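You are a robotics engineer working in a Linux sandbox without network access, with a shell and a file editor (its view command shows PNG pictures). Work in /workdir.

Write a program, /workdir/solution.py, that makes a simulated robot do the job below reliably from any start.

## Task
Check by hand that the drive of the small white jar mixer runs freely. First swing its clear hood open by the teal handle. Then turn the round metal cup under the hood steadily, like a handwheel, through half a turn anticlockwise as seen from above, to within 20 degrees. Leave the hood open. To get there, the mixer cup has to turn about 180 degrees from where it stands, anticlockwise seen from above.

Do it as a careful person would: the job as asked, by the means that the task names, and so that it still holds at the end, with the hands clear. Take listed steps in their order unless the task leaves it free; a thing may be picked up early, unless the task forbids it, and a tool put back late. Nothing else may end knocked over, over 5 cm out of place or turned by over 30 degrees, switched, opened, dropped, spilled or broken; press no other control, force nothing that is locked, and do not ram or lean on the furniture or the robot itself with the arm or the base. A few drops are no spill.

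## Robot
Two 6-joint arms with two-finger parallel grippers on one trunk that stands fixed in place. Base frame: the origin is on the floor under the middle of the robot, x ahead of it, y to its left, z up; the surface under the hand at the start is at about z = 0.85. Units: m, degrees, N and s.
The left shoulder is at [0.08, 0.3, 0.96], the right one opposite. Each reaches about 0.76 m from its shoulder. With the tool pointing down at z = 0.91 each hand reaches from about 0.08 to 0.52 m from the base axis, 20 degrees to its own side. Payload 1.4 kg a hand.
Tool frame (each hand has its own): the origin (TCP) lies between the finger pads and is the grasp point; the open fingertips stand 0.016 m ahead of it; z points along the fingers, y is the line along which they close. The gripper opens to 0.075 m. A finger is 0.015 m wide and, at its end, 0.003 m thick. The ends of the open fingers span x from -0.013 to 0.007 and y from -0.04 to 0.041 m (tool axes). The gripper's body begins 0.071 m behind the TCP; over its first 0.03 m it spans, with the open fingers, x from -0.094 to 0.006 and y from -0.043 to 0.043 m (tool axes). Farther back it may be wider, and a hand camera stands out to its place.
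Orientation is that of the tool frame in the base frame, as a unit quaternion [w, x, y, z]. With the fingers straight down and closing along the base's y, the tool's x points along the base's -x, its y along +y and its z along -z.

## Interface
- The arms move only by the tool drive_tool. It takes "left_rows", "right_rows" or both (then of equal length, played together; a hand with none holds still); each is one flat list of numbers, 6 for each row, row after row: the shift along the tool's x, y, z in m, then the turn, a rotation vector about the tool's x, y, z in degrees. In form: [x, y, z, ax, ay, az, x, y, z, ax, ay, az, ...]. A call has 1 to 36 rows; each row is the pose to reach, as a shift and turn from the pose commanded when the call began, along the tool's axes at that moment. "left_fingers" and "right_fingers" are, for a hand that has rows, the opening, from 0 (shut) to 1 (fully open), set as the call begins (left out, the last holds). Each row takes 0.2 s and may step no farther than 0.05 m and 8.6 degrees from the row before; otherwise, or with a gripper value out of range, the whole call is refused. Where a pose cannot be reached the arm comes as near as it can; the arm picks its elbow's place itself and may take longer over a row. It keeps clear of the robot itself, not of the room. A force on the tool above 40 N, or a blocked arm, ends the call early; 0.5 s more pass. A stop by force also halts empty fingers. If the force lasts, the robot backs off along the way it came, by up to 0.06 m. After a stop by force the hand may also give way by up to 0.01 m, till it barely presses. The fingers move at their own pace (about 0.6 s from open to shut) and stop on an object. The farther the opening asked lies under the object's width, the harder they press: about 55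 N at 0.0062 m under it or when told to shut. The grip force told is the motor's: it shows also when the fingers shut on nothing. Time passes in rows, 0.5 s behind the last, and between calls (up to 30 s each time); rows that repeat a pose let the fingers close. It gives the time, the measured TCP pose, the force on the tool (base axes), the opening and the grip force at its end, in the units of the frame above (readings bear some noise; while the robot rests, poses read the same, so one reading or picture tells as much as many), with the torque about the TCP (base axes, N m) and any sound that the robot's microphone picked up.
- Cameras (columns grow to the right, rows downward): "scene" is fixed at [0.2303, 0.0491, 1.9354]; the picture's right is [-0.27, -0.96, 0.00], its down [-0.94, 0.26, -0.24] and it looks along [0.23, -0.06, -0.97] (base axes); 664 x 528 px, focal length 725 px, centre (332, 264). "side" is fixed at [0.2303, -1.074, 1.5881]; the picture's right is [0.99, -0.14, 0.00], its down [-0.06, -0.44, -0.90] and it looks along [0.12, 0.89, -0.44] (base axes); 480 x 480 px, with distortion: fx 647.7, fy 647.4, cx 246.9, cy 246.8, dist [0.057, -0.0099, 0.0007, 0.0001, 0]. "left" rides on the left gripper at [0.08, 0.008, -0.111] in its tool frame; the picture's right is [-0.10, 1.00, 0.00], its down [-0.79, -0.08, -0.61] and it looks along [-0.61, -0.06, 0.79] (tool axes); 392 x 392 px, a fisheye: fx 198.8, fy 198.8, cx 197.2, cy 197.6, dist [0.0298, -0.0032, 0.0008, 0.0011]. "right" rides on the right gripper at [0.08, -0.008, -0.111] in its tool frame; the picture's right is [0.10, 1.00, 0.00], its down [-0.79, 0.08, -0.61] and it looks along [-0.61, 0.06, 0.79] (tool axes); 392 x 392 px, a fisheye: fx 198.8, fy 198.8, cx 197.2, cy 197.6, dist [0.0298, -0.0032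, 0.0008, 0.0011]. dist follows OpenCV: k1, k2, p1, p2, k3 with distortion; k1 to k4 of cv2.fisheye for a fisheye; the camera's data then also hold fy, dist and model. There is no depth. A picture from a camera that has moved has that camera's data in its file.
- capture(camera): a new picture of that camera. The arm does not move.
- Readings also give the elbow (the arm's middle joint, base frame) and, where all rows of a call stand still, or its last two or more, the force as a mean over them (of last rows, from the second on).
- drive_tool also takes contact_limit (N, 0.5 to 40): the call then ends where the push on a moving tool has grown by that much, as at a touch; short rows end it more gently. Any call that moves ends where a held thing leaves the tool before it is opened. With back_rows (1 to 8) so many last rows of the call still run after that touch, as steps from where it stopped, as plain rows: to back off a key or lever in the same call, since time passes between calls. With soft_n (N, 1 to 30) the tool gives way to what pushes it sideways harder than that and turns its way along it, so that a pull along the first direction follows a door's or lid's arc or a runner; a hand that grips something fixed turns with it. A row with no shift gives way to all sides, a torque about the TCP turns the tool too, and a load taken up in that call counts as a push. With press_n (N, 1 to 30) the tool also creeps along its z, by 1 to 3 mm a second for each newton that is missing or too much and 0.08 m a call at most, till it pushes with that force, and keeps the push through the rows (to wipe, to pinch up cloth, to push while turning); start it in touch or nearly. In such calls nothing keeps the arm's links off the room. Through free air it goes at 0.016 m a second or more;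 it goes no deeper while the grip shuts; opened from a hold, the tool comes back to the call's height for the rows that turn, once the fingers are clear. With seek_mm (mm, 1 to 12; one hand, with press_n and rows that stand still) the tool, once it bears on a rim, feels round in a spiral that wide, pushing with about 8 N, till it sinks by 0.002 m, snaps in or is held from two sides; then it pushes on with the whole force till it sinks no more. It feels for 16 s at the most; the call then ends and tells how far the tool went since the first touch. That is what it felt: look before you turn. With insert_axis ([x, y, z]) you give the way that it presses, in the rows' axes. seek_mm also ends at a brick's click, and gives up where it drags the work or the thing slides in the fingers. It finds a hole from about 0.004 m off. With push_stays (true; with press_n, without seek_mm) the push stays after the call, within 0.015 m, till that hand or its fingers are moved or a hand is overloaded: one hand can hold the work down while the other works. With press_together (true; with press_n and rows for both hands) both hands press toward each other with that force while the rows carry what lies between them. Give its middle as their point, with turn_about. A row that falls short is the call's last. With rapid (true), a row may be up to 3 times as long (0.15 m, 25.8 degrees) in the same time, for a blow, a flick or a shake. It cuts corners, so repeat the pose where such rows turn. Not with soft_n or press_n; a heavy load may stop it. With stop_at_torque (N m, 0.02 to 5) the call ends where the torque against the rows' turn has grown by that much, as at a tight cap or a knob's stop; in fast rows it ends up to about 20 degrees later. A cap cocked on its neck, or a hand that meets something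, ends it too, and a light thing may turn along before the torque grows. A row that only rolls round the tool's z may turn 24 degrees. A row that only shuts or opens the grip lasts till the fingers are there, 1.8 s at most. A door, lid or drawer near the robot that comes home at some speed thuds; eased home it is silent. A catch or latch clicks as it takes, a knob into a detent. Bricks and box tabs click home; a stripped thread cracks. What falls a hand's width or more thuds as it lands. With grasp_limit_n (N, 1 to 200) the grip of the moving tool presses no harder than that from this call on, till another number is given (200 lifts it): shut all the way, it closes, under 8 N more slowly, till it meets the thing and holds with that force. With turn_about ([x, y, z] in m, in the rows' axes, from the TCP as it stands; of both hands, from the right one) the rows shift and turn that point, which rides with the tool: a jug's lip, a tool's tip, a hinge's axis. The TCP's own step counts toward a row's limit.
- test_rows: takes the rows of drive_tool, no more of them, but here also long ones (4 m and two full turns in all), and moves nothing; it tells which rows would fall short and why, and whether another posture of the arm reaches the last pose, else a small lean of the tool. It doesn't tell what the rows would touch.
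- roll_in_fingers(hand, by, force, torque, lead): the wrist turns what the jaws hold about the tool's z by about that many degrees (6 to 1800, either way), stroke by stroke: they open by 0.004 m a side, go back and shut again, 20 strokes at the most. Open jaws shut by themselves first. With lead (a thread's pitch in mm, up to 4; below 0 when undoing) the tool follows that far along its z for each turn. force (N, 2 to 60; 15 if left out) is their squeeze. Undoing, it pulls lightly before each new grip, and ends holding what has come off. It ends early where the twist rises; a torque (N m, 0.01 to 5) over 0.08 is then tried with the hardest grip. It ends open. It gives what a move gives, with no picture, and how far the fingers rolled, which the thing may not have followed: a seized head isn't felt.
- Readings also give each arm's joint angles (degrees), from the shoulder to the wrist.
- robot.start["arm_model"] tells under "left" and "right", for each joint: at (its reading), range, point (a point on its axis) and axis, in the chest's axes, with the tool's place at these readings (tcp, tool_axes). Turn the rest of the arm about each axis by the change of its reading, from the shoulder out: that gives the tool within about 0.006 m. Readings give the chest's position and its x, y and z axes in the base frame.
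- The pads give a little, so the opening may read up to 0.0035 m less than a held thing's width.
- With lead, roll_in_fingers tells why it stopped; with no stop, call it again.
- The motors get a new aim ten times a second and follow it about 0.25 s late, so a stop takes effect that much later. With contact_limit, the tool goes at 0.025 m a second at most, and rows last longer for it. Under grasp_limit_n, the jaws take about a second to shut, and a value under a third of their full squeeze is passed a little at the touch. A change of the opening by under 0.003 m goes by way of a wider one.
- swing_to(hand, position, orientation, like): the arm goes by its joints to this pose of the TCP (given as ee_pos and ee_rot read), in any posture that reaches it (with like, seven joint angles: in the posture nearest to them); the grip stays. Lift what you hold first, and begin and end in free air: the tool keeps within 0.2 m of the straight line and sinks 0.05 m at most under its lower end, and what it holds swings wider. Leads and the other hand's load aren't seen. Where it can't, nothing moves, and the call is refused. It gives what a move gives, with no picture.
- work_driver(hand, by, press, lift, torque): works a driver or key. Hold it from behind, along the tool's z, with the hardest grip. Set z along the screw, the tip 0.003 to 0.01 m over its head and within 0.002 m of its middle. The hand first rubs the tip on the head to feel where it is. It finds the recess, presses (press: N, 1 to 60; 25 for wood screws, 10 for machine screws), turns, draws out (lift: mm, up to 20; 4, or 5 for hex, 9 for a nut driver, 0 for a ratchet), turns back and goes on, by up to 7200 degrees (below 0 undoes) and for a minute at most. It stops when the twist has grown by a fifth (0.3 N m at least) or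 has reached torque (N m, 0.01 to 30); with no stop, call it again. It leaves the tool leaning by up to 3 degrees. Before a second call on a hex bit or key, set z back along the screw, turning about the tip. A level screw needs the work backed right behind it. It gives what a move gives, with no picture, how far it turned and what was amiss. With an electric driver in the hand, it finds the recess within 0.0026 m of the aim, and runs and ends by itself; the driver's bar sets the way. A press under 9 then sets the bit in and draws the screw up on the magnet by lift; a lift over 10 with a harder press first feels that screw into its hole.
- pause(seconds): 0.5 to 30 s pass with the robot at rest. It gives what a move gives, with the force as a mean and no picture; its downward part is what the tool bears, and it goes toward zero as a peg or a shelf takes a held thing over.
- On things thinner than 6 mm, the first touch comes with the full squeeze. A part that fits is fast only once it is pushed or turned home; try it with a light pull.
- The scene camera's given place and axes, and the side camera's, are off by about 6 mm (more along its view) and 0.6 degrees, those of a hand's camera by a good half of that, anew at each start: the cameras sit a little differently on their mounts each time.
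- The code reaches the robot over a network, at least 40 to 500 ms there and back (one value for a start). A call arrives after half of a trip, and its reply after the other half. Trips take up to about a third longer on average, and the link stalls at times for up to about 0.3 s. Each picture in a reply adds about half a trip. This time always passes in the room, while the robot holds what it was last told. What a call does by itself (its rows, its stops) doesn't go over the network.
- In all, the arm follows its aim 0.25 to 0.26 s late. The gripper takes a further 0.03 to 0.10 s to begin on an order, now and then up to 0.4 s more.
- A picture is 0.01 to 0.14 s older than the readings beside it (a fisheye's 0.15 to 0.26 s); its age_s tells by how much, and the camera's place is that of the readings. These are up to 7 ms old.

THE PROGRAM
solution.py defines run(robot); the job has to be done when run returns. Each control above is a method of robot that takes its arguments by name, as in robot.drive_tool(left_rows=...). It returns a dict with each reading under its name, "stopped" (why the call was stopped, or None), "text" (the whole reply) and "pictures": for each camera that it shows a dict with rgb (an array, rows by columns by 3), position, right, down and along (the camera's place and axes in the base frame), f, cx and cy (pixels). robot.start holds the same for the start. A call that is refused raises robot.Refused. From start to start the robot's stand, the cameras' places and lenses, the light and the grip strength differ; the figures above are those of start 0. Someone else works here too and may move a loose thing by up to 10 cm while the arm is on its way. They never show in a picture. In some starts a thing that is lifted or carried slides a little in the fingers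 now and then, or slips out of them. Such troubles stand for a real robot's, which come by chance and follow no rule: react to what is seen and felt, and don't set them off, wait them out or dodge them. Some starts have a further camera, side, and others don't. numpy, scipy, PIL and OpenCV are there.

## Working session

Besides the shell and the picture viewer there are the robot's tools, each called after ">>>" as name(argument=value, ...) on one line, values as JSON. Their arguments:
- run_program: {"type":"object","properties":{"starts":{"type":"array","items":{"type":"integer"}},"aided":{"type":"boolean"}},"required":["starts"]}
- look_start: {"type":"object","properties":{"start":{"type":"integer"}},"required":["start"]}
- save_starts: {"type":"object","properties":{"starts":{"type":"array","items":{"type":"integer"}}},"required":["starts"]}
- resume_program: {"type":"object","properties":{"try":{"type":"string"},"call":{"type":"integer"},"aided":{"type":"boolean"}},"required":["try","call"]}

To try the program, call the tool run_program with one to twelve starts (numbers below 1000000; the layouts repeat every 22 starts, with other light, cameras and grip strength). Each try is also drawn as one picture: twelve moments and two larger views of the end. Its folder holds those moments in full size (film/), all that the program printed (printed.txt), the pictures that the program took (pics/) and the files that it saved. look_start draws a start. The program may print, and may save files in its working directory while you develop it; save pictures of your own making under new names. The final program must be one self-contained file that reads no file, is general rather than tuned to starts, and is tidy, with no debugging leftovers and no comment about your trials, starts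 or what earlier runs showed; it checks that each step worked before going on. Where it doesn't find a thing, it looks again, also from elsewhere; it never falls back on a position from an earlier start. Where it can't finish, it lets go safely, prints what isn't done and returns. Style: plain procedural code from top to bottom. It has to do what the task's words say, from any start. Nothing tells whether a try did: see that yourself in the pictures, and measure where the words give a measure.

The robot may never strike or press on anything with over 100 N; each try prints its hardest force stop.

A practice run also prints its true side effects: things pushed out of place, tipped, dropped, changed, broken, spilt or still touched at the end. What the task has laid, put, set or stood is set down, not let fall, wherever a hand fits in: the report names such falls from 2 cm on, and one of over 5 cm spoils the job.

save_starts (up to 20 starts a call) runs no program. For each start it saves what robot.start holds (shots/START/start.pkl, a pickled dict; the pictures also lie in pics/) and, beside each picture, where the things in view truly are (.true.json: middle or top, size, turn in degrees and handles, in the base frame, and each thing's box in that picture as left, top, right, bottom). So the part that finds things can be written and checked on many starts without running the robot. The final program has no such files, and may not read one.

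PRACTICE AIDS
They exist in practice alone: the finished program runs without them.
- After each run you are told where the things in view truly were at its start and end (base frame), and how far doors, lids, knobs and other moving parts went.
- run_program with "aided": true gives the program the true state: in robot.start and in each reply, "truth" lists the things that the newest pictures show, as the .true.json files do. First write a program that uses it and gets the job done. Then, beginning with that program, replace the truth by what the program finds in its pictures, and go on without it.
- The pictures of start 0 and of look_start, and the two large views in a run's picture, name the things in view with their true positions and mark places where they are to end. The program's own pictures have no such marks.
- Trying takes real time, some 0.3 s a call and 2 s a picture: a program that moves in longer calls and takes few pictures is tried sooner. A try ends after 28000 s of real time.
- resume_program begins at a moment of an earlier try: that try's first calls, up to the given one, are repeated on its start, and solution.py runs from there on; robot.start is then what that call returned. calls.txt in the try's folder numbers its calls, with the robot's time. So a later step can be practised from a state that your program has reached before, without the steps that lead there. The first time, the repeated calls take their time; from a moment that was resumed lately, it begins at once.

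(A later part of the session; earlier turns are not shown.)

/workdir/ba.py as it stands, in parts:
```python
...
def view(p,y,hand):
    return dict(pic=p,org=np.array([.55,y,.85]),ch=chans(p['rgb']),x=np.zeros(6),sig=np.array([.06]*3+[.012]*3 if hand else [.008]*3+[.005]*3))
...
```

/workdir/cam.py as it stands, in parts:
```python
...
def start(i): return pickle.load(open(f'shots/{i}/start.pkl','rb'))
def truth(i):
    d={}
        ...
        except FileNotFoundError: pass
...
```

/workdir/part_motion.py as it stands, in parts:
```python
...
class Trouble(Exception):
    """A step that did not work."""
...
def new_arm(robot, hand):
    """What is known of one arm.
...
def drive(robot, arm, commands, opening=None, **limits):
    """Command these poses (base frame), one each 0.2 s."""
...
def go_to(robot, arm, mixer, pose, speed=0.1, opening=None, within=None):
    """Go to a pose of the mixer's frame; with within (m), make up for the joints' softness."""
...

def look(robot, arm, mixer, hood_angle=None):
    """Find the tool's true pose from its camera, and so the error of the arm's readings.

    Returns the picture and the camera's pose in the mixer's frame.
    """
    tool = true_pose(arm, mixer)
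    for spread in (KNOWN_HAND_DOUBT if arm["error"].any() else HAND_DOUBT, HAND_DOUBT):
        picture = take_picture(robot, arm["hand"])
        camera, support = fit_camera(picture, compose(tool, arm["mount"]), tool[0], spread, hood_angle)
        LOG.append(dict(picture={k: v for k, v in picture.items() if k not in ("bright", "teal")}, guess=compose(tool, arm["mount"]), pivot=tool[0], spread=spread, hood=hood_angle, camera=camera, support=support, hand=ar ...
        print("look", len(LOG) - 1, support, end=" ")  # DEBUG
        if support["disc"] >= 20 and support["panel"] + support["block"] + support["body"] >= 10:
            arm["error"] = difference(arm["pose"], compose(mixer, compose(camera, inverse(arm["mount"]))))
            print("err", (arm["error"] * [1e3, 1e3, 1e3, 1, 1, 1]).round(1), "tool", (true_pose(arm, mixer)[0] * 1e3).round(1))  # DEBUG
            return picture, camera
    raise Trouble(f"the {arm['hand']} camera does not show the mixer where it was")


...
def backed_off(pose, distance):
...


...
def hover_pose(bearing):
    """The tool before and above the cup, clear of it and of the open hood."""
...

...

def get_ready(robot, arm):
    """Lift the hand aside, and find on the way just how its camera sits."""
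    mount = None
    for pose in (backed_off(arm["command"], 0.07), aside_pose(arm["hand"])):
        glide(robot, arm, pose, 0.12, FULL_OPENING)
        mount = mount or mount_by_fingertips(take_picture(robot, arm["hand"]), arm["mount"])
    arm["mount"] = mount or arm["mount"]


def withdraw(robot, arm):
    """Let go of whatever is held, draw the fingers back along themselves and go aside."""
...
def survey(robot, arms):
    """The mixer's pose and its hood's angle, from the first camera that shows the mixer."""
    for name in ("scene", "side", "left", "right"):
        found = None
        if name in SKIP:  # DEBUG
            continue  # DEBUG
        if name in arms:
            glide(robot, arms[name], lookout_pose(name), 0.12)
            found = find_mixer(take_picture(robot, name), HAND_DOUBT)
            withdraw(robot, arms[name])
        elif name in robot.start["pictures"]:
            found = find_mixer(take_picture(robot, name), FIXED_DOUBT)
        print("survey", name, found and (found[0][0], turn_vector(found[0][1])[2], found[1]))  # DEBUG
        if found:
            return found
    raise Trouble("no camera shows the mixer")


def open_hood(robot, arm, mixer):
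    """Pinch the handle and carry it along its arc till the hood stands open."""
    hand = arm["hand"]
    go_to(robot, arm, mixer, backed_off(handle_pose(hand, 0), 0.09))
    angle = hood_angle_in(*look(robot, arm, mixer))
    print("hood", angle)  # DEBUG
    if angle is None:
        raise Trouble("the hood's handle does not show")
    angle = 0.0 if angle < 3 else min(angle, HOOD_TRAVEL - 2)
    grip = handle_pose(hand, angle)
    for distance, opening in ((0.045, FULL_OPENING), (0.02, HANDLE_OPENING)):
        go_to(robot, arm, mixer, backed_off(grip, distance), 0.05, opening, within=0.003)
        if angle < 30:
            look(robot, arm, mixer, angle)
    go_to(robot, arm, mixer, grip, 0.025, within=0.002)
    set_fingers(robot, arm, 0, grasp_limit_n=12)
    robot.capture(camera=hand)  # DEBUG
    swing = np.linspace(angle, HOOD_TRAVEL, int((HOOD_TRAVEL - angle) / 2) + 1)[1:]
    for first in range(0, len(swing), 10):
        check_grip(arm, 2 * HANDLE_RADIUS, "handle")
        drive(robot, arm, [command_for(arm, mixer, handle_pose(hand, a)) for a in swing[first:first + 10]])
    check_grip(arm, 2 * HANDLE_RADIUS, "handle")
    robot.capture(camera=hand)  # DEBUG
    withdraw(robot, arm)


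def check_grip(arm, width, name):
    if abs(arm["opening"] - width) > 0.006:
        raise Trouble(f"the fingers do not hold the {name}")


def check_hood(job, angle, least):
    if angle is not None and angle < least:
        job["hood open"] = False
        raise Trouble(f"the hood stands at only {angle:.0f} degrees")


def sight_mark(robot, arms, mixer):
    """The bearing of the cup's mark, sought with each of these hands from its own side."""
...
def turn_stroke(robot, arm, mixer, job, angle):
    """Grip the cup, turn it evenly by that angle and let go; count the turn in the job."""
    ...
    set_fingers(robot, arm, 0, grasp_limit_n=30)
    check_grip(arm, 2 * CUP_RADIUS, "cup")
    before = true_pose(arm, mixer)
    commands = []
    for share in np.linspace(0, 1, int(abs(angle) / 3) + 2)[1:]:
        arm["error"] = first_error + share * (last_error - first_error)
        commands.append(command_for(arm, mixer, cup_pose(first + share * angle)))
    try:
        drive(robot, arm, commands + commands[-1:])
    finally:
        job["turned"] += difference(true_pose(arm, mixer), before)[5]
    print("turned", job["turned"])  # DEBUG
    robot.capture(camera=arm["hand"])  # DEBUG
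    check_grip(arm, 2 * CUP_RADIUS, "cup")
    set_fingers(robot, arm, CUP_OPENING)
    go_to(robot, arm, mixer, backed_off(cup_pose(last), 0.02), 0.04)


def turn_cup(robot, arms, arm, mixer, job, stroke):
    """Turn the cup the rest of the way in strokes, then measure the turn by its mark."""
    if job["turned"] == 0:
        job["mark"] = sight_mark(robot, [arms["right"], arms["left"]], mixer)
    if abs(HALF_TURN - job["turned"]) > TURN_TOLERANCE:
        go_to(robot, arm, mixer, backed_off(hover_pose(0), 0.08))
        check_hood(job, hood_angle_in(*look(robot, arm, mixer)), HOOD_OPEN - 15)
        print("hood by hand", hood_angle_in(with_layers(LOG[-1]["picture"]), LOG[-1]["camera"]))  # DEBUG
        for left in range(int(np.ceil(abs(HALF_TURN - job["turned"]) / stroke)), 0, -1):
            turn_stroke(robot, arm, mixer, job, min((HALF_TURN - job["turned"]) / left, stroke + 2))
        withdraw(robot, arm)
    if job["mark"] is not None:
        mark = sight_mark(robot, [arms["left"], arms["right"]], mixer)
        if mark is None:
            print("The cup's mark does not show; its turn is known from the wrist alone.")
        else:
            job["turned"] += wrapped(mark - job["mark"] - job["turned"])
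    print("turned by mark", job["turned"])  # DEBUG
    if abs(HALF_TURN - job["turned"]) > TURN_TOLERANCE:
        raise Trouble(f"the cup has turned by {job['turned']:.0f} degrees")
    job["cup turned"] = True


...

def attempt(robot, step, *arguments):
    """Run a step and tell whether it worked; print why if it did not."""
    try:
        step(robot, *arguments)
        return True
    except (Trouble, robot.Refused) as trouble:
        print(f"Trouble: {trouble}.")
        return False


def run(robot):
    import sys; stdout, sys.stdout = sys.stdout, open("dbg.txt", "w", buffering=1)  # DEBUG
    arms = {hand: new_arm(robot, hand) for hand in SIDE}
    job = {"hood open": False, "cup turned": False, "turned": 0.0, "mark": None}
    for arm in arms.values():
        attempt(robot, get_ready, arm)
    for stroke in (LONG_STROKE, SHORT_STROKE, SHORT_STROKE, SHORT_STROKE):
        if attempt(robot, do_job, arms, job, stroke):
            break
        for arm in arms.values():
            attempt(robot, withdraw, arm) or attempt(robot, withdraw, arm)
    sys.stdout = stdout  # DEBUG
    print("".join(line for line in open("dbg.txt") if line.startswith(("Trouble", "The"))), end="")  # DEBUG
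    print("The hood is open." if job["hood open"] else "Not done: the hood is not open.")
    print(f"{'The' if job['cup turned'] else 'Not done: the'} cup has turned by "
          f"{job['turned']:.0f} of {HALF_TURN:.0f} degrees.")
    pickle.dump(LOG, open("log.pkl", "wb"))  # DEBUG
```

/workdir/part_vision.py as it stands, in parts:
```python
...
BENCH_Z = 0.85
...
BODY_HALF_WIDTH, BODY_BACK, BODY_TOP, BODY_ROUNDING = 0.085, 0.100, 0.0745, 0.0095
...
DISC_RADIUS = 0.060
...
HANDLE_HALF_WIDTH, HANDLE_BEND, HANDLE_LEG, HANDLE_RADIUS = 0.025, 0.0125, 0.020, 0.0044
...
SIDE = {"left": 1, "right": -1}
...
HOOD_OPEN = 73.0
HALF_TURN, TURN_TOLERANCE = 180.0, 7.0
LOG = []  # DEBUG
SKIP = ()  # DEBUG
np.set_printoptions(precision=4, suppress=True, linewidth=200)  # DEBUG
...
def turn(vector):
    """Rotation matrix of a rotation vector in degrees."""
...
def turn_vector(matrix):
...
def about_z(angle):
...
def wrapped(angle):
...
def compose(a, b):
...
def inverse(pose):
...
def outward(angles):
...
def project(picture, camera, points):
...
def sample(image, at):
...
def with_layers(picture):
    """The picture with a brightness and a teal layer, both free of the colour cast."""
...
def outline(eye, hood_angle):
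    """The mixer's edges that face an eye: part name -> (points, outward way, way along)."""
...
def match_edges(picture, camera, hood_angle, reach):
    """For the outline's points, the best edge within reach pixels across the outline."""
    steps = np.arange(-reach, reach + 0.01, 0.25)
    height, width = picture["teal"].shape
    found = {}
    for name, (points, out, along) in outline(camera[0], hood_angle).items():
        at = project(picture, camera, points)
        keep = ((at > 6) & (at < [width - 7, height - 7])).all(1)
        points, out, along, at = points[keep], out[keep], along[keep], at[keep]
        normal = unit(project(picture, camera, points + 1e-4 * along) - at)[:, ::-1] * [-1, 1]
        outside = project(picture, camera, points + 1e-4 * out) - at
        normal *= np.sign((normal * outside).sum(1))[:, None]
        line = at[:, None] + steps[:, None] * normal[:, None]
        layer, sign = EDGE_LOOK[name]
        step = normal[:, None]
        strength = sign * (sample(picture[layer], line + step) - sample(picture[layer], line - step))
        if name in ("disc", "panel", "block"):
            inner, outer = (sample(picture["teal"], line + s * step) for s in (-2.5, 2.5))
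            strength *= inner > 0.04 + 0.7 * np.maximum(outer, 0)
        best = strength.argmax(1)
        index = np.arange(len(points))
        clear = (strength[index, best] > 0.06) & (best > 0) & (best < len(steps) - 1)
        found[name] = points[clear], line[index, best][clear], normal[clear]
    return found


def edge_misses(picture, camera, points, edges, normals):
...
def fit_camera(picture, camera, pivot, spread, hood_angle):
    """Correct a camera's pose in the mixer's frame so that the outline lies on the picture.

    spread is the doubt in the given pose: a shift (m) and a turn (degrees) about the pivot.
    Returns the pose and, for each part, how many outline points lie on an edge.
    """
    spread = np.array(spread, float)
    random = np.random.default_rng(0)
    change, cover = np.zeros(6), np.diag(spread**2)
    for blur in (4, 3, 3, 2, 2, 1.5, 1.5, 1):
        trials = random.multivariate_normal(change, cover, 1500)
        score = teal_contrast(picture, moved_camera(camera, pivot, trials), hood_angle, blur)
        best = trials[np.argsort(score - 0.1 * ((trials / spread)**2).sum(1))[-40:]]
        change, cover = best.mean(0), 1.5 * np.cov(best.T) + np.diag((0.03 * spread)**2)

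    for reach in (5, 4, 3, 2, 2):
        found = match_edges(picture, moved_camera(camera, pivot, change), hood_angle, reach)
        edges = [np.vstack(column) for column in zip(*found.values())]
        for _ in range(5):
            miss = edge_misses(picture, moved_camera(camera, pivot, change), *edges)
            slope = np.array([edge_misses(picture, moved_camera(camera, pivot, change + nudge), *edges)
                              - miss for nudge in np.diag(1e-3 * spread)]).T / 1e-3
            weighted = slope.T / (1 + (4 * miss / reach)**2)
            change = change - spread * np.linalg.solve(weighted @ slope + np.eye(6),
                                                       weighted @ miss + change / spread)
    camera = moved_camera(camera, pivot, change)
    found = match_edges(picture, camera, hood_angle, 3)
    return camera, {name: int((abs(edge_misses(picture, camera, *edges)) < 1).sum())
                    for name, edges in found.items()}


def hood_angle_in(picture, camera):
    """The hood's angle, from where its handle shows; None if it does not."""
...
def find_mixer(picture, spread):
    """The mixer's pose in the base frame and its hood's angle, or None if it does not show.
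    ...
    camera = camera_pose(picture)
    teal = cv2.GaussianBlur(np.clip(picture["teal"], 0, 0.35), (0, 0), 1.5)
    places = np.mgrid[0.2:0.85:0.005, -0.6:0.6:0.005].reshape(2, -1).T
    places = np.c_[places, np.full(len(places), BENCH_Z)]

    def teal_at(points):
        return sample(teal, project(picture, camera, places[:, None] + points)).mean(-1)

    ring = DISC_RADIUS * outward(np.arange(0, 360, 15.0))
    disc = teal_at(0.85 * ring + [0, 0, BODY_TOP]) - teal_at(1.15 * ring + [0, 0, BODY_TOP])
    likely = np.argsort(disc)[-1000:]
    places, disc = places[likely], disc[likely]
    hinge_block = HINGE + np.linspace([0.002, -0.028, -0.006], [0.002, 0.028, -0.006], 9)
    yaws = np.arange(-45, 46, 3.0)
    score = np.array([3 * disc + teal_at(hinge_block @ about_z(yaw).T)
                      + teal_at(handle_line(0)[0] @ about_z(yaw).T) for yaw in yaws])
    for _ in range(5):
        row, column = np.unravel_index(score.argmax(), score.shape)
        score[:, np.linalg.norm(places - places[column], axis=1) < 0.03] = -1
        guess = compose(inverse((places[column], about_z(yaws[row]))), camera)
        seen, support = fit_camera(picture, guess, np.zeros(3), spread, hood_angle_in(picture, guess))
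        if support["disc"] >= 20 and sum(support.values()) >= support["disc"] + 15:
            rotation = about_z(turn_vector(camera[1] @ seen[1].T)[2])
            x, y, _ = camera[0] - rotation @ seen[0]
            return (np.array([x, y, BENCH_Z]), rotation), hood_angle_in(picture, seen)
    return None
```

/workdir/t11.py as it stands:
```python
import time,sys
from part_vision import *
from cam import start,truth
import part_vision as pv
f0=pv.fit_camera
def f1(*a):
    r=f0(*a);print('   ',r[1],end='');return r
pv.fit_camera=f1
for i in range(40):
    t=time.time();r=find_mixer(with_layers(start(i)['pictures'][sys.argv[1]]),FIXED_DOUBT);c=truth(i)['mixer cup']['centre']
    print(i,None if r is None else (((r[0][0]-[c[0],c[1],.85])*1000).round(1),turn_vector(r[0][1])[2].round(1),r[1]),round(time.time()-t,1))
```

```bash
cd /workdir; python - <<'E'
s=open('part_vision.py').read()
s=s.replace('''    """For the outline's points, the best edge within reach pixels across the outline."""''','''    """For the outline's points, the best edge within reach pixels across the outline.

    Returns part name -> (points, their edges' pixels, the outline's normals there), and
    part name -> how many of its points lie in the picture.
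    """''')
s=s.replace("    found = {}\n    for name, (points, out, along)","    found, in_view = {}, {}\n    for name, (points, out, along)")
s=s.replace('''normal[clear]
    return found
''','''normal[clear]
        in_view[name] = len(points)
    return found, in_view
''')
s=s.replace("        found = match_edges(picture, moved","        found, _ = match_edges(picture, moved")
s=s.replace('''    found = match_edges(picture, camera, hood_angle, 3)
    return camera, {name: int((abs(edge_misses(picture, camera, *edges)) < 1).sum())
                    for name, edges in found.items()}
''','''    found, in_view = match_edges(picture, camera, hood_angle, 3)
    return camera, {name: np.array([(abs(edge_misses(picture, camera, *edges)) < 1).sum(), in_view[name]])
                    for name, edges in found.items()}


def well_shown(support, names, count, share):
    """Whether at least that many of these parts' points, and that share, lie on edges."""
    on_edges, in_view = sum(support[name] for name in names if name in support)
    return on_edges >= max(count, share * in_view)
''')
s=s.replace("Returns the pose and, for each part, how many outline points lie on an edge.","Returns the pose and, for each part, how many outline points lie on an edge and in view.")
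s=s.replace('''        if support["disc"] >= 20 and sum(support.values()) >= support["disc"] + 15:''','''        if well_shown(support, ["disc"], 20, 0.4) and well_shown(support, set(support) - {"disc"}, 15, 0.1):''')
s=s.replace("SKIP = ()  # DEBUG","FAULT = set()  # DEBUG")
s=s.replace("HALF_TURN, TURN_TOLERANCE = 180.0, 7.0","HALF_TURN, TURN_TOLERANCE = 180.0, 8.0")
open('part_vision.py','w').write(s)

s=open('part_motion.py').read()
s=s.replace('''        if support["disc"] >= 20 and support["panel"] + support["block"] + support["body"] >= 10:''','''        if well_shown(support, ["disc"], 20, 0.65) and well_shown(support, ["panel", "block", "body"], 8, 0.35):''')
s=s.replace('''print("look", len(LOG) - 1, support, end=" ")''','''print("look", len(LOG) - 1, " ".join("%s %d/%d" % (k, *v) for k, v in support.items()), end=" ")''')
s=s.replace("if name in SKIP:","if name in FAULT:")
s=s.replace('''        if found:
            return found
    raise''','''        if found:
            for arm in arms.values():
                arm["error"] = np.zeros(6)
            return found
    raise''')
s=s.replace('''        check_grip(arm, 2 * HANDLE_RADIUS, "handle")
        drive(''','''        if first == 20 and "drop" in FAULT: FAULT.remove("drop"); raise Trouble("test drop")  # DEBUG
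        check_grip(arm, 2 * HANDLE_RADIUS, "handle")
        drive(''')
s=s.replace('''    try:
        drive(robot, arm, commands + commands[-1:])
''','''    try:
        if job["turned"] > 30 and "cut" in FAULT: FAULT.remove("cut"); drive(robot, arm, commands[:8]); raise Trouble("test cut")  # DEBUG
        drive(robot, arm, commands + commands[-1:])
''')
# check_grip before its first use
g=s[s.index('def check_grip('):s.index('def check_hood(')]
s=s.replace(g,'').replace('def look(robot',g+'def look(robot')
a=s.index('def turn_cup(');b=s.index('def attempt(')
s=s[:a]+'''def turn_cup(robot, arms, mixer, job, stroke):
    """Turn the cup in strokes of at most that angle, till its mark shows half a turn."""
    arm = nearer_arm(arms, mixer)
    if job["turned"] == 0:
        job["mark"] = sight_mark(robot, [arms["right"], arms["left"]], mixer)
    for _ in range(3):
        if abs(HALF_TURN - job["turned"]) > TURN_TOLERANCE:
            go_to(robot, arm, mixer, backed_off(hover_pose(0), 0.08))
            check_hood(job, hood_angle_in(*look(robot, arm, mixer)), HOOD_OPEN - 15)
            print("hood by hand", hood_angle_in(with_layers(LOG[-1]["picture"]), LOG[-1]["camera"]))  # DEBUG
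            for remaining in range(int(np.ceil(abs(HALF_TURN - job["turned"]) / stroke)), 0, -1):
                angle = (HALF_TURN - job["turned"]) / remaining
                turn_stroke(robot, arm, mixer, job, np.clip(angle, -stroke - 2, stroke + 2))
            withdraw(robot, arm)
        mark = None if job["mark"] is None else sight_mark(robot, [arms["left"], arms["right"]], mixer)
        if mark is None:
            print("The cup's mark does not show; its turn is known from the wrist alone.")
        else:
            job["turned"] += wrapped(mark - job["mark"] - job["turned"])
        print("turned by mark", job["turned"])  # DEBUG
        if abs(HALF_TURN - job["turned"]) <= TURN_TOLERANCE:
            return
    raise Trouble("the cup does not follow the fingers")


def do_job(robot, arms, job, stroke):
    """Do the steps that are still to do, and check each."""
    for arm in arms.values():
        withdraw(robot, arm)
    mixer, hood_angle = survey(robot, arms)
    if not job["hood open"]:
        open_hood(robot, nearer_arm(arms, mixer), mixer)
        job["hood open"] = True
        mixer, hood_angle = survey(robot, arms)
    check_hood(job, hood_angle, HOOD_OPEN)
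    if not job["cup turned"]:
        turn_cup(robot, arms, mixer, job, stroke)
        job["cup turned"] = True
        check_hood(job, survey(robot, arms)[1], HOOD_OPEN)


'''+s[b:]
s=s.replace('''def get_ready(robot, arm):''','''def nearer_arm(arms, mixer):
    return arms["left" if mixer[0][1] > 0 else "right"]


def get_ready(robot, arm):''')
s=s.replace('''            break
        for arm in arms.values():
            attempt(robot, withdraw, arm) or attempt(robot, withdraw, arm)
''','''            break
    for arm in arms.values():
        attempt(robot, withdraw, arm)
''')
s=s.replace('''    arms = {hand: new_arm(robot, hand) for hand in SIDE}
''','''    FAULT.update({2156: ["scene", "cut"], 3341: ["scene", "side"], 3404: ["scene", "side", "cut"], 2821: ["drop"]}.get(round(robot.start["pictures"]["scene"]["position"][0] * 1e4), []))  # DEBUG
    print("The faults", FAULT) if FAULT else None  # DEBUG
    arms = {hand: new_arm(robot, hand) for hand in SIDE}
''')
open('part_motion.py','w').write(s)
E
cat part_vision.py part_motion.py > solution.py; python -c "import solution"; python t11.py scene | grep -c None
```

```text
0
```

>>> run_program(starts=[3,6,9,12])

```text
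start 3: the program ran to its end; ended at 218 s after 145 calls; force stops 0; side effects: none; picture: runs/007_start3/film.png
truly, at the start (base frame, m): mixer hood middle [0.55, 0.055, 0.977], turned to -0.0 degrees (shut 0.0, open 80.0); mixer cup middle [0.55, 0.055, 0.94], turned to -0.0 degrees (shut 0.0, open 360.0); sponge middle [0.57, -0.3, 0.866]; crucible middle [0.583, 0.305, 0.872], turned -90.0 degrees; crucible middle [0.583, 0.26, 0.872], turned -53.0 degrees; firing tray middle [0.585, 0.28, 0.857], turned -92.0 degrees; mixer start button middle [0.434, 0.047, 0.89], slid to -0.0 (shut 0.0, open 0.004); cell light switch middle [0.647, 0.315, 1.016], turned to 90.0 degrees (shut 0.0, open 90.0); cell power switch middle [0.648, 0.26, 1.016], turned to 90.0 degrees (shut 0.0, open 90.0); jar mixer cord middle [0.606, -0.105, 0.863]; jar mixer middle [0.545, 0.055, 0.9], turned -90.0 degrees; next button middle [0.652, 0.37, 1.018], slid to -0.0 (shut 0.0, open 0.004); mixer time dial middle [0.429, 0.006, 0.888], turned to 0.0 degrees (shut 0.0, open 90.0); jar mixer plug middle [0.663, -0.16, 0.945], turned -90.0 degrees; back button middle [0.652, 0.425, 1.018], slid to -0.0 (shut 0.0, open 0.004); emergency stop button middle [0.63, 0.26, 1.093], slid to 0.0 (shut 0.0, open 0.008)
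truly, at the end (base frame, m): mixer hood middle [0.639, 0.055, 1.039], turned to 79.7 degrees (shut 0.0, open 80.0); mixer cup middle [0.55, 0.055, 0.94], turned to 180.3 degrees (shut 0.0, open 360.0); sponge middle [0.57, -0.3, 0.866]; crucible middle [0.583, 0.26, 0.872], turned -53.0 degrees; crucible middle [0.583, 0.305, 0.872], turned -90.0 degrees; mixer start button middle [0.434, 0.047, 0.89], slid to -0.0 (shut 0.0, open 0.004); firing tray middle [0.585, 0.28, 0.857], turned -92.0 degrees; emergency stop button middle [0.63, 0.26, 1.093], slid to 0.0 (shut 0.0, open 0.008); cell power switch middle [0.648, 0.26, 1.016], turned to 90.0 degrees (shut 0.0, open 90.0); cell light switch middle [0.647, 0.315, 1.016], turned to 90.0 degrees (shut 0.0, open 90.0); next button middle [0.652, 0.37, 1.018], slid to -0.0 (shut 0.0, open 0.004); mixer time dial middle [0.429, 0.006, 0.888], turned to 0.0 degrees (shut 0.0, open 90.0); jar mixer middle [0.545, 0.055, 0.9], turned -90.0 degrees; jar mixer plug middle [0.663, -0.16, 0.945], turned -90.0 degrees; cleaner spray bottle trigger middle [0.678, -0.322, 1.075], turned to -0.0 degrees (shut 0.0, open 20.0); back button middle [0.652, 0.425, 1.018], slid to -0.0 (shut 0.0, open 0.004)
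truly, parts that move: mixer hood turns from 0 (shut) to 80 (open) degrees: -0 at the start, -0 to 79.7 on the way, 79.7 at the end; mixer cup turns from 0 (shut) to 360 (open) degrees: -0 at the start, -0 to 180.3 on the way, 180.3 at the end; mixer start button slides from 0 (shut) to 4 (open) mm: -0 at the start, -0 to -0 on the way, -0 at the end; cell light switch turns from 0 (shut) to 90 (open) degrees: 90 at the start, 90 to 90 on the way, 90 at the end; cell power switch turns from 0 (shut) to 90 (open) degrees: 90 at the start, 90 to 90 on the way, 90 at the end; next button slides from 0 (shut) to 4 (open) mm: -0 at the start, -0 to -0 on the way, -0 at the end; mixer time dial turns from 0 (shut) to 90 (open) degrees: 0 at the start, 0 to 0 on the way, 0 at the end; back button slides from 0 (shut) to 4 (open) mm: -0 at the start, -0 to -0 on the way, -0 at the end
The faults {'cut', 'scene'}
Trouble: test cut.
The hood is open.
The cup has turned by 178 of 180 degrees.

start 6: the program ran to its end; ended at 165 s after 105 calls; force stops 0; side effects: none; picture: runs/007_start6/film.png
truly, at the start (base frame, m): mixer hood middle [0.55, 0.055, 0.977], turned to -0.0 degrees (shut 0.0, open 80.0); mixer cup middle [0.55, 0.055, 0.94], turned to -0.0 degrees (shut 0.0, open 360.0); sponge middle [0.57, -0.3, 0.866]; crucible middle [0.583, 0.305, 0.872], turned -90.0 degrees; crucible middle [0.583, 0.26, 0.872], turned -53.0 degrees; firing tray middle [0.585, 0.28, 0.857], turned -92.0 degrees; mixer start button middle [0.434, 0.047, 0.89], slid to -0.0 (shut 0.0, open 0.004); cell light switch middle [0.647, 0.315, 1.016], turned to 90.0 degrees (shut 0.0, open 90.0); cell power switch middle [0.648, 0.26, 1.016], turned to 90.0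 degrees (shut 0.0, open 90.0); jar mixer cord middle [0.606, -0.105, 0.863]; jar mixer middle [0.545, 0.055, 0.9], turned -90.0 degrees; next button middle [0.652, 0.37, 1.018], slid to -0.0 (shut 0.0, open 0.004); mixer time dial middle [0.429, 0.006, 0.888], turned to 0.0 degrees (shut 0.0, open 90.0); jar mixer plug middle [0.663, -0.16, 0.945], turned -90.0 degrees; back button middle [0.652, 0.425, 1.018], slid to -0.0 (shut 0.0, open 0.004); emergency stop button middle [0.63, 0.26, 1.093], slid to 0.0 (shut 0.0, open 0.008)
truly, at the end (base frame, m): mixer hood middle [0.64, 0.055, 1.039], turned to 80.0 degrees (shut 0.0, open 80.0); mixer cup middle [0.55, 0.055, 0.94], turned to 183.8 degrees (shut 0.0, open 360.0); sponge middle [0.57, -0.3, 0.866]; crucible middle [0.583, 0.26, 0.872], turned -53.0 degrees; crucible middle [0.583, 0.305, 0.872], turned -90.0 degrees; mixer start button middle [0.434, 0.047, 0.89], slid to -0.0 (shut 0.0, open 0.004); emergency stop button middle [0.63, 0.26, 1.093], slid to 0.0 (shut 0.0, open 0.008); firing tray middle [0.585, 0.28, 0.857], turned -92.0 degrees; cell power switch middle [0.648, 0.26, 1.016], turned to 90.0 degrees (shut 0.0, open 90.0); cell light switch middle [0.647, 0.315, 1.016], turned to 90.0 degrees (shut 0.0, open 90.0); next button middle [0.652, 0.37, 1.018], slid to -0.0 (shut 0.0, open 0.004); mixer time dial middle [0.429, 0.006, 0.888], turned to 0.0 degrees (shut 0.0, open 90.0); jar mixer middle [0.545, 0.055, 0.9], turned -90.0 degrees; jar mixer plug middle [0.663, -0.16, 0.945], turned -90.0 degrees; back button middle [0.652, 0.425, 1.018], slid to -0.0 (shut 0.0, open 0.004); jar mixer cord middle [0.606, -0.105, 0.863]
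truly, parts that move: mixer hood turns from 0 (shut) to 80 (open) degrees: -0 at the start, -0 to 80 on the way, 80 at the end; mixer cup turns from 0 (shut) to 360 (open) degrees: -0 at the start, -0 to 183.8 on the way, 183.8 at the end; mixer start button slides from 0 (shut) to 4 (open) mm: -0 at the start, -0 to -0 on the way, -0 at the end; cell light switch turns from 0 (shut) to 90 (open) degrees: 90 at the start, 90 to 90 on the way, 90 at the end; cell power switch turns from 0 (shut) to 90 (open) degrees: 90 at the start, 90 to 90 on the way, 90 at the end; next button slides from 0 (shut) to 4 (open) mm: -0 at the start, -0 to -0 on the way, -0 at the end; mixer time dial turns from 0 (shut) to 90 (open) degrees: 0 at the start, 0 to 0 on the way, 0 at the end; back button slides from 0 (shut) to 4 (open) mm: -0 at the start, -0 to -0 on the way, -0 at the end
The faults {'side', 'scene'}
The hood is open.
The cup has turned by 183 of 180 degrees.

start 9: the program ran to its end; ended at 163 s after 98 calls; force stops 0; side effects: none; picture: runs/007_start9/film.png
truly, at the start (base frame, m): mixer hood middle [0.55, -0.045, 0.977], turned to -0.0 degrees (shut 0.0, open 80.0); mixer cup middle [0.55, -0.045, 0.94], turned to -0.0 degrees (shut 0.0, open 360.0); sponge middle [0.57, -0.4, 0.866]; crucible middle [0.583, 0.205, 0.872], turned -90.0 degrees; mixer time dial middle [0.429, -0.094, 0.888], turned to 0.0 degrees (shut 0.0, open 90.0); firing tray middle [0.585, 0.18, 0.857], turned -92.0 degrees; jar mixer cord middle [0.606, -0.205, 0.863]; crucible middle [0.583, 0.16, 0.872], turned -53.0 degrees; mixer start button middle [0.434, -0.053, 0.89], slid to -0.0 (shut 0.0, open 0.004); jar mixer plug middle [0.663, -0.26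, 0.945], turned -90.0 degrees; back button middle [0.652, 0.325, 1.018], slid to -0.0 (shut 0.0, open 0.004); next button middle [0.652, 0.27, 1.018], slid to -0.0 (shut 0.0, open 0.004); cell light switch middle [0.647, 0.215, 1.016], turned to 90.0 degrees (shut 0.0, open 90.0); jar mixer middle [0.545, -0.045, 0.9], turned -90.0 degrees; cell power switch middle [0.648, 0.16, 1.016], turned to 90.0 degrees (shut 0.0, open 90.0); emergency stop button middle [0.63, 0.16, 1.093], slid to 0.0 (shut 0.0, open 0.008)
truly, at the end (base frame, m): mixer hood middle [0.639, -0.045, 1.039], turned to 79.2 degrees (shut 0.0, open 80.0); mixer cup middle [0.55, -0.045, 0.94], turned to 59.4 degrees (shut 0.0, open 360.0); mixer time dial middle [0.429, -0.094, 0.888], turned to 0.0 degrees (shut 0.0, open 90.0); mixer start button middle [0.434, -0.053, 0.89], slid to -0.0 (shut 0.0, open 0.004); crucible middle [0.583, 0.205, 0.872], turned -90.0 degrees; next button middle [0.652, 0.27, 1.018], slid to -0.0 (shut 0.0, open 0.004); cell light switch middle [0.647, 0.215, 1.016], turned to 90.0 degrees (shut 0.0, open 90.0); sponge middle [0.57, -0.4, 0.866]; crucible middle [0.583, 0.16, 0.872], turned -53.0 degrees; back button middle [0.652, 0.325, 1.018], slid to -0.0 (shut 0.0, open 0.004); firing tray middle [0.585, 0.18, 0.857], turned -92.0 degrees; emergency stop button middle [0.63, 0.16, 1.093], slid to 0.0 (shut 0.0, open 0.008); jar mixer cord middle [0.606, -0.205, 0.863]; jar mixer plug middle [0.663, -0.26, 0.945], turned -90.0 degrees; cell power switch middle [0.648, 0.16, 1.016], turned to 90.0 degrees (shut 0.0, open 90.0); jar mixer middle [0.545, -0.045, 0.9], turned -90.0 degrees
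truly, parts that move: mixer hood turns from 0 (shut) to 80 (open) degrees: -0 at the start, -0 to 79.2 on the way, 79.2 at the end; mixer cup turns from 0 (shut) to 360 (open) degrees: -0 at the start, -0 to 59.4 on the way, 59.4 at the end; mixer time dial turns from 0 (shut) to 90 (open) degrees: 0 at the start, 0 to 0 on the way, 0 at the end; mixer start button slides from 0 (shut) to 4 (open) mm: -0 at the start, -0 to -0 on the way, -0 at the end; back button slides from 0 (shut) to 4 (open) mm: -0 at the start, -0 to -0 on the way, -0 at the end; next button slides from 0 (shut) to 4 (open) mm: -0 at the start, -0 to -0 on the way, -0 at the end; cell light switch turns from 0 (shut) to 90 (open) degrees: 90 at the start, 90 to 90 on the way, 90 at the end; cell power switch turns from 0 (shut) to 90 (open) degrees: 90 at the start, 90 to 90 on the way, 90 at the end
The faults {'scene', 'cut', 'side'}
Trouble: test cut.
The hood is open.
Not done: the cup has turned by 57 of 180 degrees.

start 12: the program ran to its end; ended at 212 s after 141 calls; force stops 0; side effects: none; picture: runs/007_start12/film.png
truly, at the start (base frame, m): mixer hood middle [0.55, 0.005, 0.977], turned to -0.0 degrees (shut 0.0, open 80.0); mixer cup middle [0.55, 0.005, 0.94], turned to -0.0 degrees (shut 0.0, open 360.0); sponge middle [0.57, -0.35, 0.866]; crucible middle [0.583, 0.255, 0.872], turned -90.0 degrees; firing tray middle [0.585, 0.23, 0.857], turned -92.0 degrees; crucible middle [0.583, 0.21, 0.872], turned -53.0 degrees; jar mixer cord middle [0.606, -0.155, 0.863]; mixer time dial middle [0.429, -0.044, 0.888], turned to 0.0 degrees (shut 0.0, open 90.0); jar mixer plug middle [0.663, -0.21, 0.945], turned -90.0 degrees; cell light switch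 middle [0.647, 0.265, 1.016], turned to 90.0 degrees (shut 0.0, open 90.0); next button middle [0.652, 0.32, 1.018], slid to -0.0 (shut 0.0, open 0.004); back button middle [0.652, 0.375, 1.018], slid to -0.0 (shut 0.0, open 0.004); cell power switch middle [0.648, 0.21, 1.016], turned to 90.0 degrees (shut 0.0, open 90.0); mixer start button middle [0.434, -0.003, 0.89], slid to -0.0 (shut 0.0, open 0.004); emergency stop button middle [0.63, 0.21, 1.093], slid to 0.0 (shut 0.0, open 0.008); jar mixer middle [0.545, 0.005, 0.9], turned -90.0 degrees
truly, at the end (base frame, m): mixer hood middle [0.64, 0.005, 1.039], turned to 80.0 degrees (shut 0.0, open 80.0); mixer cup middle [0.55, 0.005, 0.94], turned to 180.7 degrees (shut 0.0, open 360.0); crucible middle [0.583, 0.255, 0.872], turned -90.0 degrees; crucible middle [0.583, 0.21, 0.872], turned -53.0 degrees; sponge middle [0.57, -0.35, 0.866]; firing tray middle [0.585, 0.23, 0.857], turned -92.0 degrees; mixer time dial middle [0.429, -0.044, 0.888], turned to 0.0 degrees (shut 0.0, open 90.0); cell light switch middle [0.647, 0.265, 1.016], turned to 90.0 degrees (shut 0.0, open 90.0); emergency stop button middle [0.63, 0.21, 1.093], slid to 0.0 (shut 0.0, open 0.008); cell power switch middle [0.648, 0.21, 1.016], turned to 90.0 degrees (shut 0.0, open 90.0); next button middle [0.652, 0.32, 1.018], slid to -0.0 (shut 0.0, open 0.004); back button middle [0.652, 0.375, 1.018], slid to -0.0 (shut 0.0, open 0.004); jar mixer plug middle [0.663, -0.21, 0.945], turned -90.0 degrees; mixer start button middle [0.434, -0.003, 0.89], slid to -0.0 (shut 0.0, open 0.004); jar mixer cord middle [0.606, -0.155, 0.863]; cleaner spray bottle trigger middle [0.678, -0.372, 1.075], turned to -0.0 degrees (shut 0.0, open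 20.0)
truly, parts that move: mixer hood turns from 0 (shut) to 80 (open) degrees: -0 at the start, -0 to 80 on the way, 80 at the end; mixer cup turns from 0 (shut) to 360 (open) degrees: -0 at the start, -0 to 180.7 on the way, 180.7 at the end; mixer time dial turns from 0 (shut) to 90 (open) degrees: 0 at the start, 0 to 0 on the way, 0 at the end; cell light switch turns from 0 (shut) to 90 (open) degrees: 90 at the start, 90 to 90 on the way, 90 at the end; next button slides from 0 (shut) to 4 (open) mm: -0 at the start, -0 to -0 on the way, -0 at the end; back button slides from 0 (shut) to 4 (open) mm: -0 at the start, -0 to -0 on the way, -0 at the end; cell power switch turns from 0 (shut) to 90 (open) degrees: 90 at the start, 90 to 90 on the way, 90 at the end; mixer start button slides from 0 (shut) to 4 (open) mm: -0 at the start, -0 to -0 on the way, -0 at the end
The faults {'drop'}
Trouble: test drop.
The hood is open.
The cup has turned by 178 of 180 degrees.
```

```bash
cd /workdir; grep -v "^   " runs/007_start9/dbg.txt | cut -c1-200; echo; grep -v "^   " runs/007_start12/dbg.txt | cut -c1-160 | head -14; grep -h sound runs/007_*/dbg.txt; grep -h survey runs/007_start[36]/dbg.txt
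```

```text
The faults {'scene', 'cut', 'side'}
mount [-2.   4.   0.7] 0.6
mount [ 0.5 -0.1  5.2] 0.6
survey left (array([ 0.5456, -0.0579,  0.85  ]), np.float64(-1.6493849470052055), 0.0)
look 0 disc 50/50 panel 34/44 block 0/1 body 35/42 cup 7/10 err [ 5.4 13.5 12.  -2.  -2.4  0.5] tool [-179.1  -34.4  161.1]
hood -0.5
look 1 disc 50/50 panel 28/44 block 0/0 body 34/40 cup 8/10 handle 27/36 err [ 5.5 14.1 11.5 -2.2 -2.4  0. ] tool [-134.3   -9.8  152.1]
look 2 disc 42/49 panel 34/44 block 0/0 body 25/39 cup 8/10 handle 24/36 err [ 4.1 15.9 11.4 -2.5 -2.7 -0.1] tool [-111.    -3.4  143.8]
survey left (array([ 0.5499, -0.0623,  0.85  ]), np.float64(25.771719832184324), None)
look 3 disc 49/49 panel 0/12 block 3/11 body 3/16 cup 4/10 look 4 disc 49/49 panel 0/10 block 2/11 body 3/17 cup 4/10 Trouble: the right camera does not show the mixer where it was.
survey left (array([ 0.5499, -0.0618,  0.85  ]), np.float64(26.176687463733558), None)
look 5 disc 49/49 panel 0/7 block 2/11 body 3/17 cup 2/10 look 6 disc 49/49 panel 0/4 block 2/11 body 4/17 cup 2/10 Trouble: the right camera does not show the mixer where it was.
survey left (array([ 0.5487, -0.0593,  0.85  ]), np.float64(25.754103405263304), None)
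look 7 disc 49/49 panel 0/7 block 1/11 body 3/17 cup 2/10 look 8 disc 49/49 panel 0/5 block 1/11 body 3/17 cup 2/10 Trouble: the right camera does not show the mixer where it was.
survey left None
survey right (array([ 0.5525, -0.038 ,  0.85  ]), np.float64(0.5368600599975156), 80.0)
look 9 disc 49/49 panel 0/0 block 10/10 body 16/16 cup 3/10 err [ 2.1  1.2  5.8 -2.4 -4.8 -1. ] tool [-68.3 -70.2 160.9]
mark -88.7 0.61 off 44
look 10 disc 49/49 panel 43/43 block 1/1 body 42/42 cup 7/10 err [-3.4  1.2 13.4 -2.3 -2.7 -1.5] tool [-113.1   -0.2  177.3]
hood by hand 81.5
look 11 disc 49/49 panel 18/18 block 6/6 body 19/19 cup 3/10 err [ 0.8 -0.9 10.8 -2.5 -4.2 -1.6] tool [-51.3 -23.1 142.9]
look 12 disc 47/48 panel 29/38 block 1/1 body 37/41 cup 5/10 err [-5.3  0.7 13.  -2.6 -2.5 -1.4] tool [-45.3   4.5 137.9]
look 13 disc 47/48 panel 24/42 block 1/1 body 37/41 cup 5/10 err [-3.  -1.6 12.3 -2.9 -2.5 -1.4] tool [-27.8   6.1 113.2]
turned 35.52640806317644
look 14 disc 48/48 panel 13/13 block 6/6 body 18/18 cup 3/10 err [ 0.3 -1.4 11.3 -2.6 -4.2 -1.9] tool [-44.1 -23.  139. ]
look 15 disc 48/48 panel 29/39 block 1/1 body 38/42 cup 5/10 err [-4.9  0.8 13.1 -2.7 -2.5 -1.3] tool [-49.4   1.3 140.1]
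look 16 disc 47/48 panel 24/41 block 1/1 body 38/41 cup 5/10 err [-3.  -1.1 12.6 -2.7 -2.7 -1.4] tool [-26.4   6.3 113. ]
Trouble: test cut.

The faults {'drop'}
mount [4.8 0.4 1. ] 0.6
mount [-1.5 -0.2  1.4] 0.6
survey scene (array([ 0.5477, -0.0073,  0.85  ]), np.float64(0.49531052950246823), -1.0)
look 0 disc 46/50 panel 40/44 block 0/1 body 35/42 cup 5/10 err [ 7.5 15.8 -3.5 -3.5  0.3  0.8] tool [-181.9  -37.1  177.2]
hood -0.5
look 1 disc 50/50 panel 28/44 block 0/0 body 34/41 cup 8/10 handle 28/36 err [ 7.8 14.7 -3.  -3.8  0.2  0.7] tool [-134.7   -8.8  153. ]
look 2 disc 40/49 panel 34/44 block 0/0 body 25/40 cup 7/10 handle 27/36 err [ 7.6 14.7 -3.  -3.8  0.1  0.6] tool [-111.5   -2.   144.2]
Trouble: test drop.
survey scene (array([ 0.5475, -0.0072,  0.85  ]), np.float64(0.5062519961988082), 38.5)
look 3 disc 49/50 panel 39/44 block 1/1 body 39/42 cup 8/10 err [ 6.8 15.4 -3.3 -3.5  0.1  0.9] tool [-181.1  -33.9  178.1]
hood 36.5
survey scene (array([ 0.5476, -0.0073,  0.85  ]), np.float64(0.78488016545823), 79.5)
look 4 disc 49/49 panel 2/2 block 11/11 body 14/17 cup 4/10 err [ 5.9 16.9 -2.  -2.3 -2.4  0.5] tool [-73.9 -86.6 166.2]
survey side None
survey left (array([0.5498, 0.0526, 0.85  ]), np.float64(0.052719205377161384), -1.0)
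survey side None
survey left (array([0.5493, 0.0505, 0.85  ]), np.float64(0.12600019710843055), 79.5)
survey side None
survey left (array([0.5488, 0.0502, 0.85  ]), np.float64(0.0433449309741999), 80.0)
survey side None
survey left (array([0.5488, 0.0504, 0.85  ]), np.float64(-0.08591682411101778), 79.5)
survey left (array([0.5539, 0.0454, 0.85  ]), np.float64(-0.8080478938106594), -1.0)
survey left (array([0.5533, 0.0446, 0.85  ]), np.float64(-0.8115431544881673), 79.0)
survey left (array([0.5532, 0.0435, 0.85  ]), np.float64(-0.891360941352518), 79.0)
```

```bash
cd /workdir; python - <<'E'
s=open('part_vision.py').read()
a=s.index('    def teal_at(points):')
s=s[:a]+'''    ring = DISC_RADIUS * outward(np.arange(0, 360, 15.0))
    inside, outside = (sample(teal, project(picture, camera, places[:, None] + size * ring + [0, 0, BODY_TOP]))
                       for size in (0.85, 1.15))
    score = (inside - outside).mean(1)
    others = ["panel", "block", "body", "handle"]
    for _ in range(4):
        place = places[score.argmax()]
        score[np.linalg.norm(places - place, axis=1) < 0.03] = -1
        fits = []
        for yaw in range(-40, 41, 8):
            guess = compose(inverse((place, about_z(yaw))), camera)
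            fits.append(fit_camera(picture, guess, np.zeros(3), spread, hood_angle_in(picture, guess)))
        seen, _ = max(fits, key=lambda fit: sum(on_edges for on_edges, _ in fit[1].values()))
        seen, support = fit_camera(picture, seen, np.zeros(3), spread, hood_angle_in(picture, seen))
        SUPPORT[:] = [support]  # DEBUG
        if well_shown(support, ["disc"], 20, 0.5) and well_shown(support, others, 18, 0.2):
            rotation = about_z(turn_vector(camera[1] @ seen[1].T)[2])
            x, y, _ = camera[0] - rotation @ seen[0]
            return (np.array([x, y, BENCH_Z]), rotation), hood_angle_in(picture, seen)
    return None
'''
s=s.replace("FAULT = set()  # DEBUG","FAULT = set()  # DEBUG\nSUPPORT = []  # DEBUG")
open('part_vision.py','w').write(s)
E
cat part_vision.py part_motion.py > solution.py
cat > t21.py <<'E'
import os;os.environ['OMP_NUM_THREADS']='1';os.environ['OPENBLAS_NUM_THREADS']='1'
import sys,glob,json,re,time,cv2,numpy as np
import solution as S
from cam import start,truth
from multiprocessing import Pool
def load(f):
    j=json.load(open(f[:-4]+'.json'));j['rgb']=cv2.imread(f)[...,::-1];return j
def one(job):
    f,i=job
    p=S.with_layers(load(f));hand='left' in f or 'right' in f
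    t=time.time();r=S.find_mixer(p,S.HAND_DOUBT if hand else S.FIXED_DOUBT)
    c=truth(i%22)['mixer cup']['centre'];sup=S.SUPPORT[0]
    o=sum(v for k,v in sup.items() if k not in('disc','cup'))
    if r is None: return f,None,sup['disc'],o,time.time()-t
    return f,(*((r[0][0][:2]-c[:2])*1e3).round(0),round(S.turn_vector(r[0][1])[2],1),r[1]),sup['disc'],o,time.time()-t
if __name__=='__main__':
    jobs=[]
    for pat in sys.argv[1:]:
        for f in sorted(glob.glob(pat)):
            if 'left' in f or 'right' in f:
                if json.load(open(f[:-4]+'.json'))['position'][2]<1.13 or abs(json.load(open(f[:-4]+'.json'))['position'][1])<.2: continue
            jobs.append((f,int(re.search(r'(?:shots/|start)(\d+)',f).group(1))))
    out=[]
    for f,r,d,o,t in Pool(2).map(one,jobs): out.append('%s %s d%d/%d o%d/%d'%(re.sub(r'runs/|shots/|pics/|\.png|_start','',f),r and ' '.join(map(str,r)),*d,*o))
    for k in range(0,len(out),3): print(' | '.join(out[k:k+3]))
    print(t)
E
cat runs/007_start9/pics/000_left.json | head -c 600; echo; python t21.py 'shots/*/pics/000_scene.png'; python t21.py 'runs/00[567]*/pics/0[1-9]*_scene.png' 'runs/007*/pics/*_left.png' 'runs/007*/pics/*_right.png'
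```

```text
{"position": [0.3146, 0.3072, 0.9971], "right": [0.1059, 0.9944, 0.0069], "down": [0.7873, -0.0881, 0.6102], "along": [0.6074, -0.0592, -0.7922], "f": 198.8, "cx": 197.2, "cy": 197.6, "fy": 198.8, "dist": [0.0298, -0.0032, 0.0008, 0.0011], "model": "fisheye", "age_s": 0.158}
0/000_scene 10.0 2.0 0.1 -3.5 d41/60 o61/78 | 1/000_scene -0.0 -0.0 -1.1 -2.5 d54/60 o39/62 | 10/000_scene 2.0 -1.0 -0.8 -3.5 d57/60 o38/62
11/000_scene 12.0 -1.0 -0.3 -2.5 d51/60 o56/78 | 12/000_scene -2.0 -12.0 0.3 -1.5 d49/60 o61/78 | 13/000_scene 20.0 1.0 0.6 -4.0 d34/60 o59/62
14/000_scene 6.0 11.0 -0.3 -2.0 d51/60 o54/78 | 15/000_scene 5.0 -3.0 0.1 -2.0 d51/60 o39/62 | 16/000_scene -13.0 13.0 2.0 -2.5 d50/60 o32/62
17/000_scene 6.0 10.0 0.1 -2.0 d53/60 o54/78 | 18/000_scene 1.0 -5.0 0.2 -2.0 d51/60 o41/62 | 19/000_scene 1.0 -6.0 -0.1 -2.0 d49/60 o58/78
2/000_scene -15.0 -12.0 -1.0 0.5 d30/60 o53/62 | 20/000_scene 2.0 14.0 0.6 -1.5 d55/60 o54/78 | 21/000_scene 4.0 1.0 -0.1 -2.0 d55/60 o53/62
22/000_scene -1.0 15.0 0.5 -3.5 d49/60 o39/62 | 23/000_scene -7.0 2.0 -0.5 -1.0 d50/60 o36/62 | 24/000_scene 4.0 2.0 0.2 -3.5 d50/60 o45/62
25/000_scene -2.0 -13.0 -0.7 -1.5 d49/60 o58/78 | 26/000_scene -13.0 -5.0 -0.4 -1.5 d54/60 o38/62 | 27/000_scene -16.0 -5.0 -0.3 -1.5 d51/60 o59/62
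28/000_scene 17.0 13.0 0.7 0.5 d43/60 o72/78 | 29/000_scene 15.0 4.0 -0.0 -3.5 d45/60 o60/78 | 3/000_scene 5.0 -3.0 -0.3 -1.0 d48/60 o29/62
30/000_scene 18.0 6.0 0.4 -3.0 d53/60 o56/62 | 31/000_scene -6.0 4.0 0.4 -4.0 d47/60 o62/62 | 32/000_scene 1.0 -3.0 -0.4 -2.5 d43/60 o61/78
33/000_scene 5.0 3.0 0.6 -3.0 d51/60 o57/78 | 34/000_scene 14.0 1.0 0.4 -3.0 d50/60 o46/62 | 35/000_scene 0.0 -2.0 0.9 15.5 d46/60 o59/68
36/000_scene 1.0 8.0 0.9 -2.5 d54/60 o34/62 | 37/000_scene 4.0 10.0 0.5 -2.0 d49/60 o43/62 | 38/000_scene 5.0 4.0 0.4 -1.5 d50/60 o44/62
39/000_scene -8.0 -9.0 -0.8 -0.5 d47/60 o58/78 | 4/000_scene 8.0 0.0 0.2 -2.5 d50/60 o51/62 | 5/000_scene -1.0 17.0 -0.2 -1.0 d53/60 o44/62
6/000_scene -2.0 -5.0 0.1 -2.5 d46/60 o58/78 | 7/000_scene 21.0 9.0 0.9 -3.5 d47/60 o34/62 | 8/000_scene 25.0 -5.0 0.1 -4.0 d42/60 o77/78
9/000_scene -3.0 -5.0 0.0 -2.0 d46/60 o61/78
2.653904676437378
0052/036_scene -16.0 -11.0 1.1 79.5 d34/60 o53/74 | 0060/033_scene 9.0 2.0 0.2 79.0 d60/60 o56/90 | 0061/034_scene 0.0 -0.0 -0.5 78.5 d51/60 o40/74
00623/035_scene None d11/60 o3/38 | 00631/035_scene -5.0 4.0 0.3 79.0 d56/60 o44/74 | 00712/029_scene -3.0 -12.0 0.5 38.5 d59/60 o57/90
00712/051_scene -2.0 -12.0 1.1 79.5 d60/60 o61/90 | 0073/010_left -1.0 -2.0 0.0 -0.5 d46/50 o81/106 | 0073/041_left -1.0 -5.0 0.2 79.5 d50/50 o91/115
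0073/095_left -1.0 -5.0 0.0 80.0 d50/50 o96/115 | 0073/173_left -1.0 -4.0 -0.1 79.5 d49/49 o92/114 | 0076/009_left 4.0 -10.0 -0.8 -1.0 d46/49 o83/106
0076/038_left 3.0 -10.0 -0.8 78.5 d49/49 o97/114 | 0076/128_left 3.0 -11.0 -0.9 79.0 d49/49 o98/114 | 0079/009_left -4.0 -12.0 -1.5 -0.5 d48/50 o69/101
0079/038_left -5.0 -10.0 -1.6 79.0 d49/50 o88/113 | 0079/050_left -5.0 -10.0 -1.6 79.0 d49/50 o93/113 | 0079/061_left -5.0 -10.0 -1.7 79.0 d50/50 o90/113
0079/073_left -5.0 -10.0 -1.8 79.5 d45/50 o90/113 | 0079/077_right 2.0 9.0 0.4 81.0 d50/50 o80/115
3.2917070388793945
```

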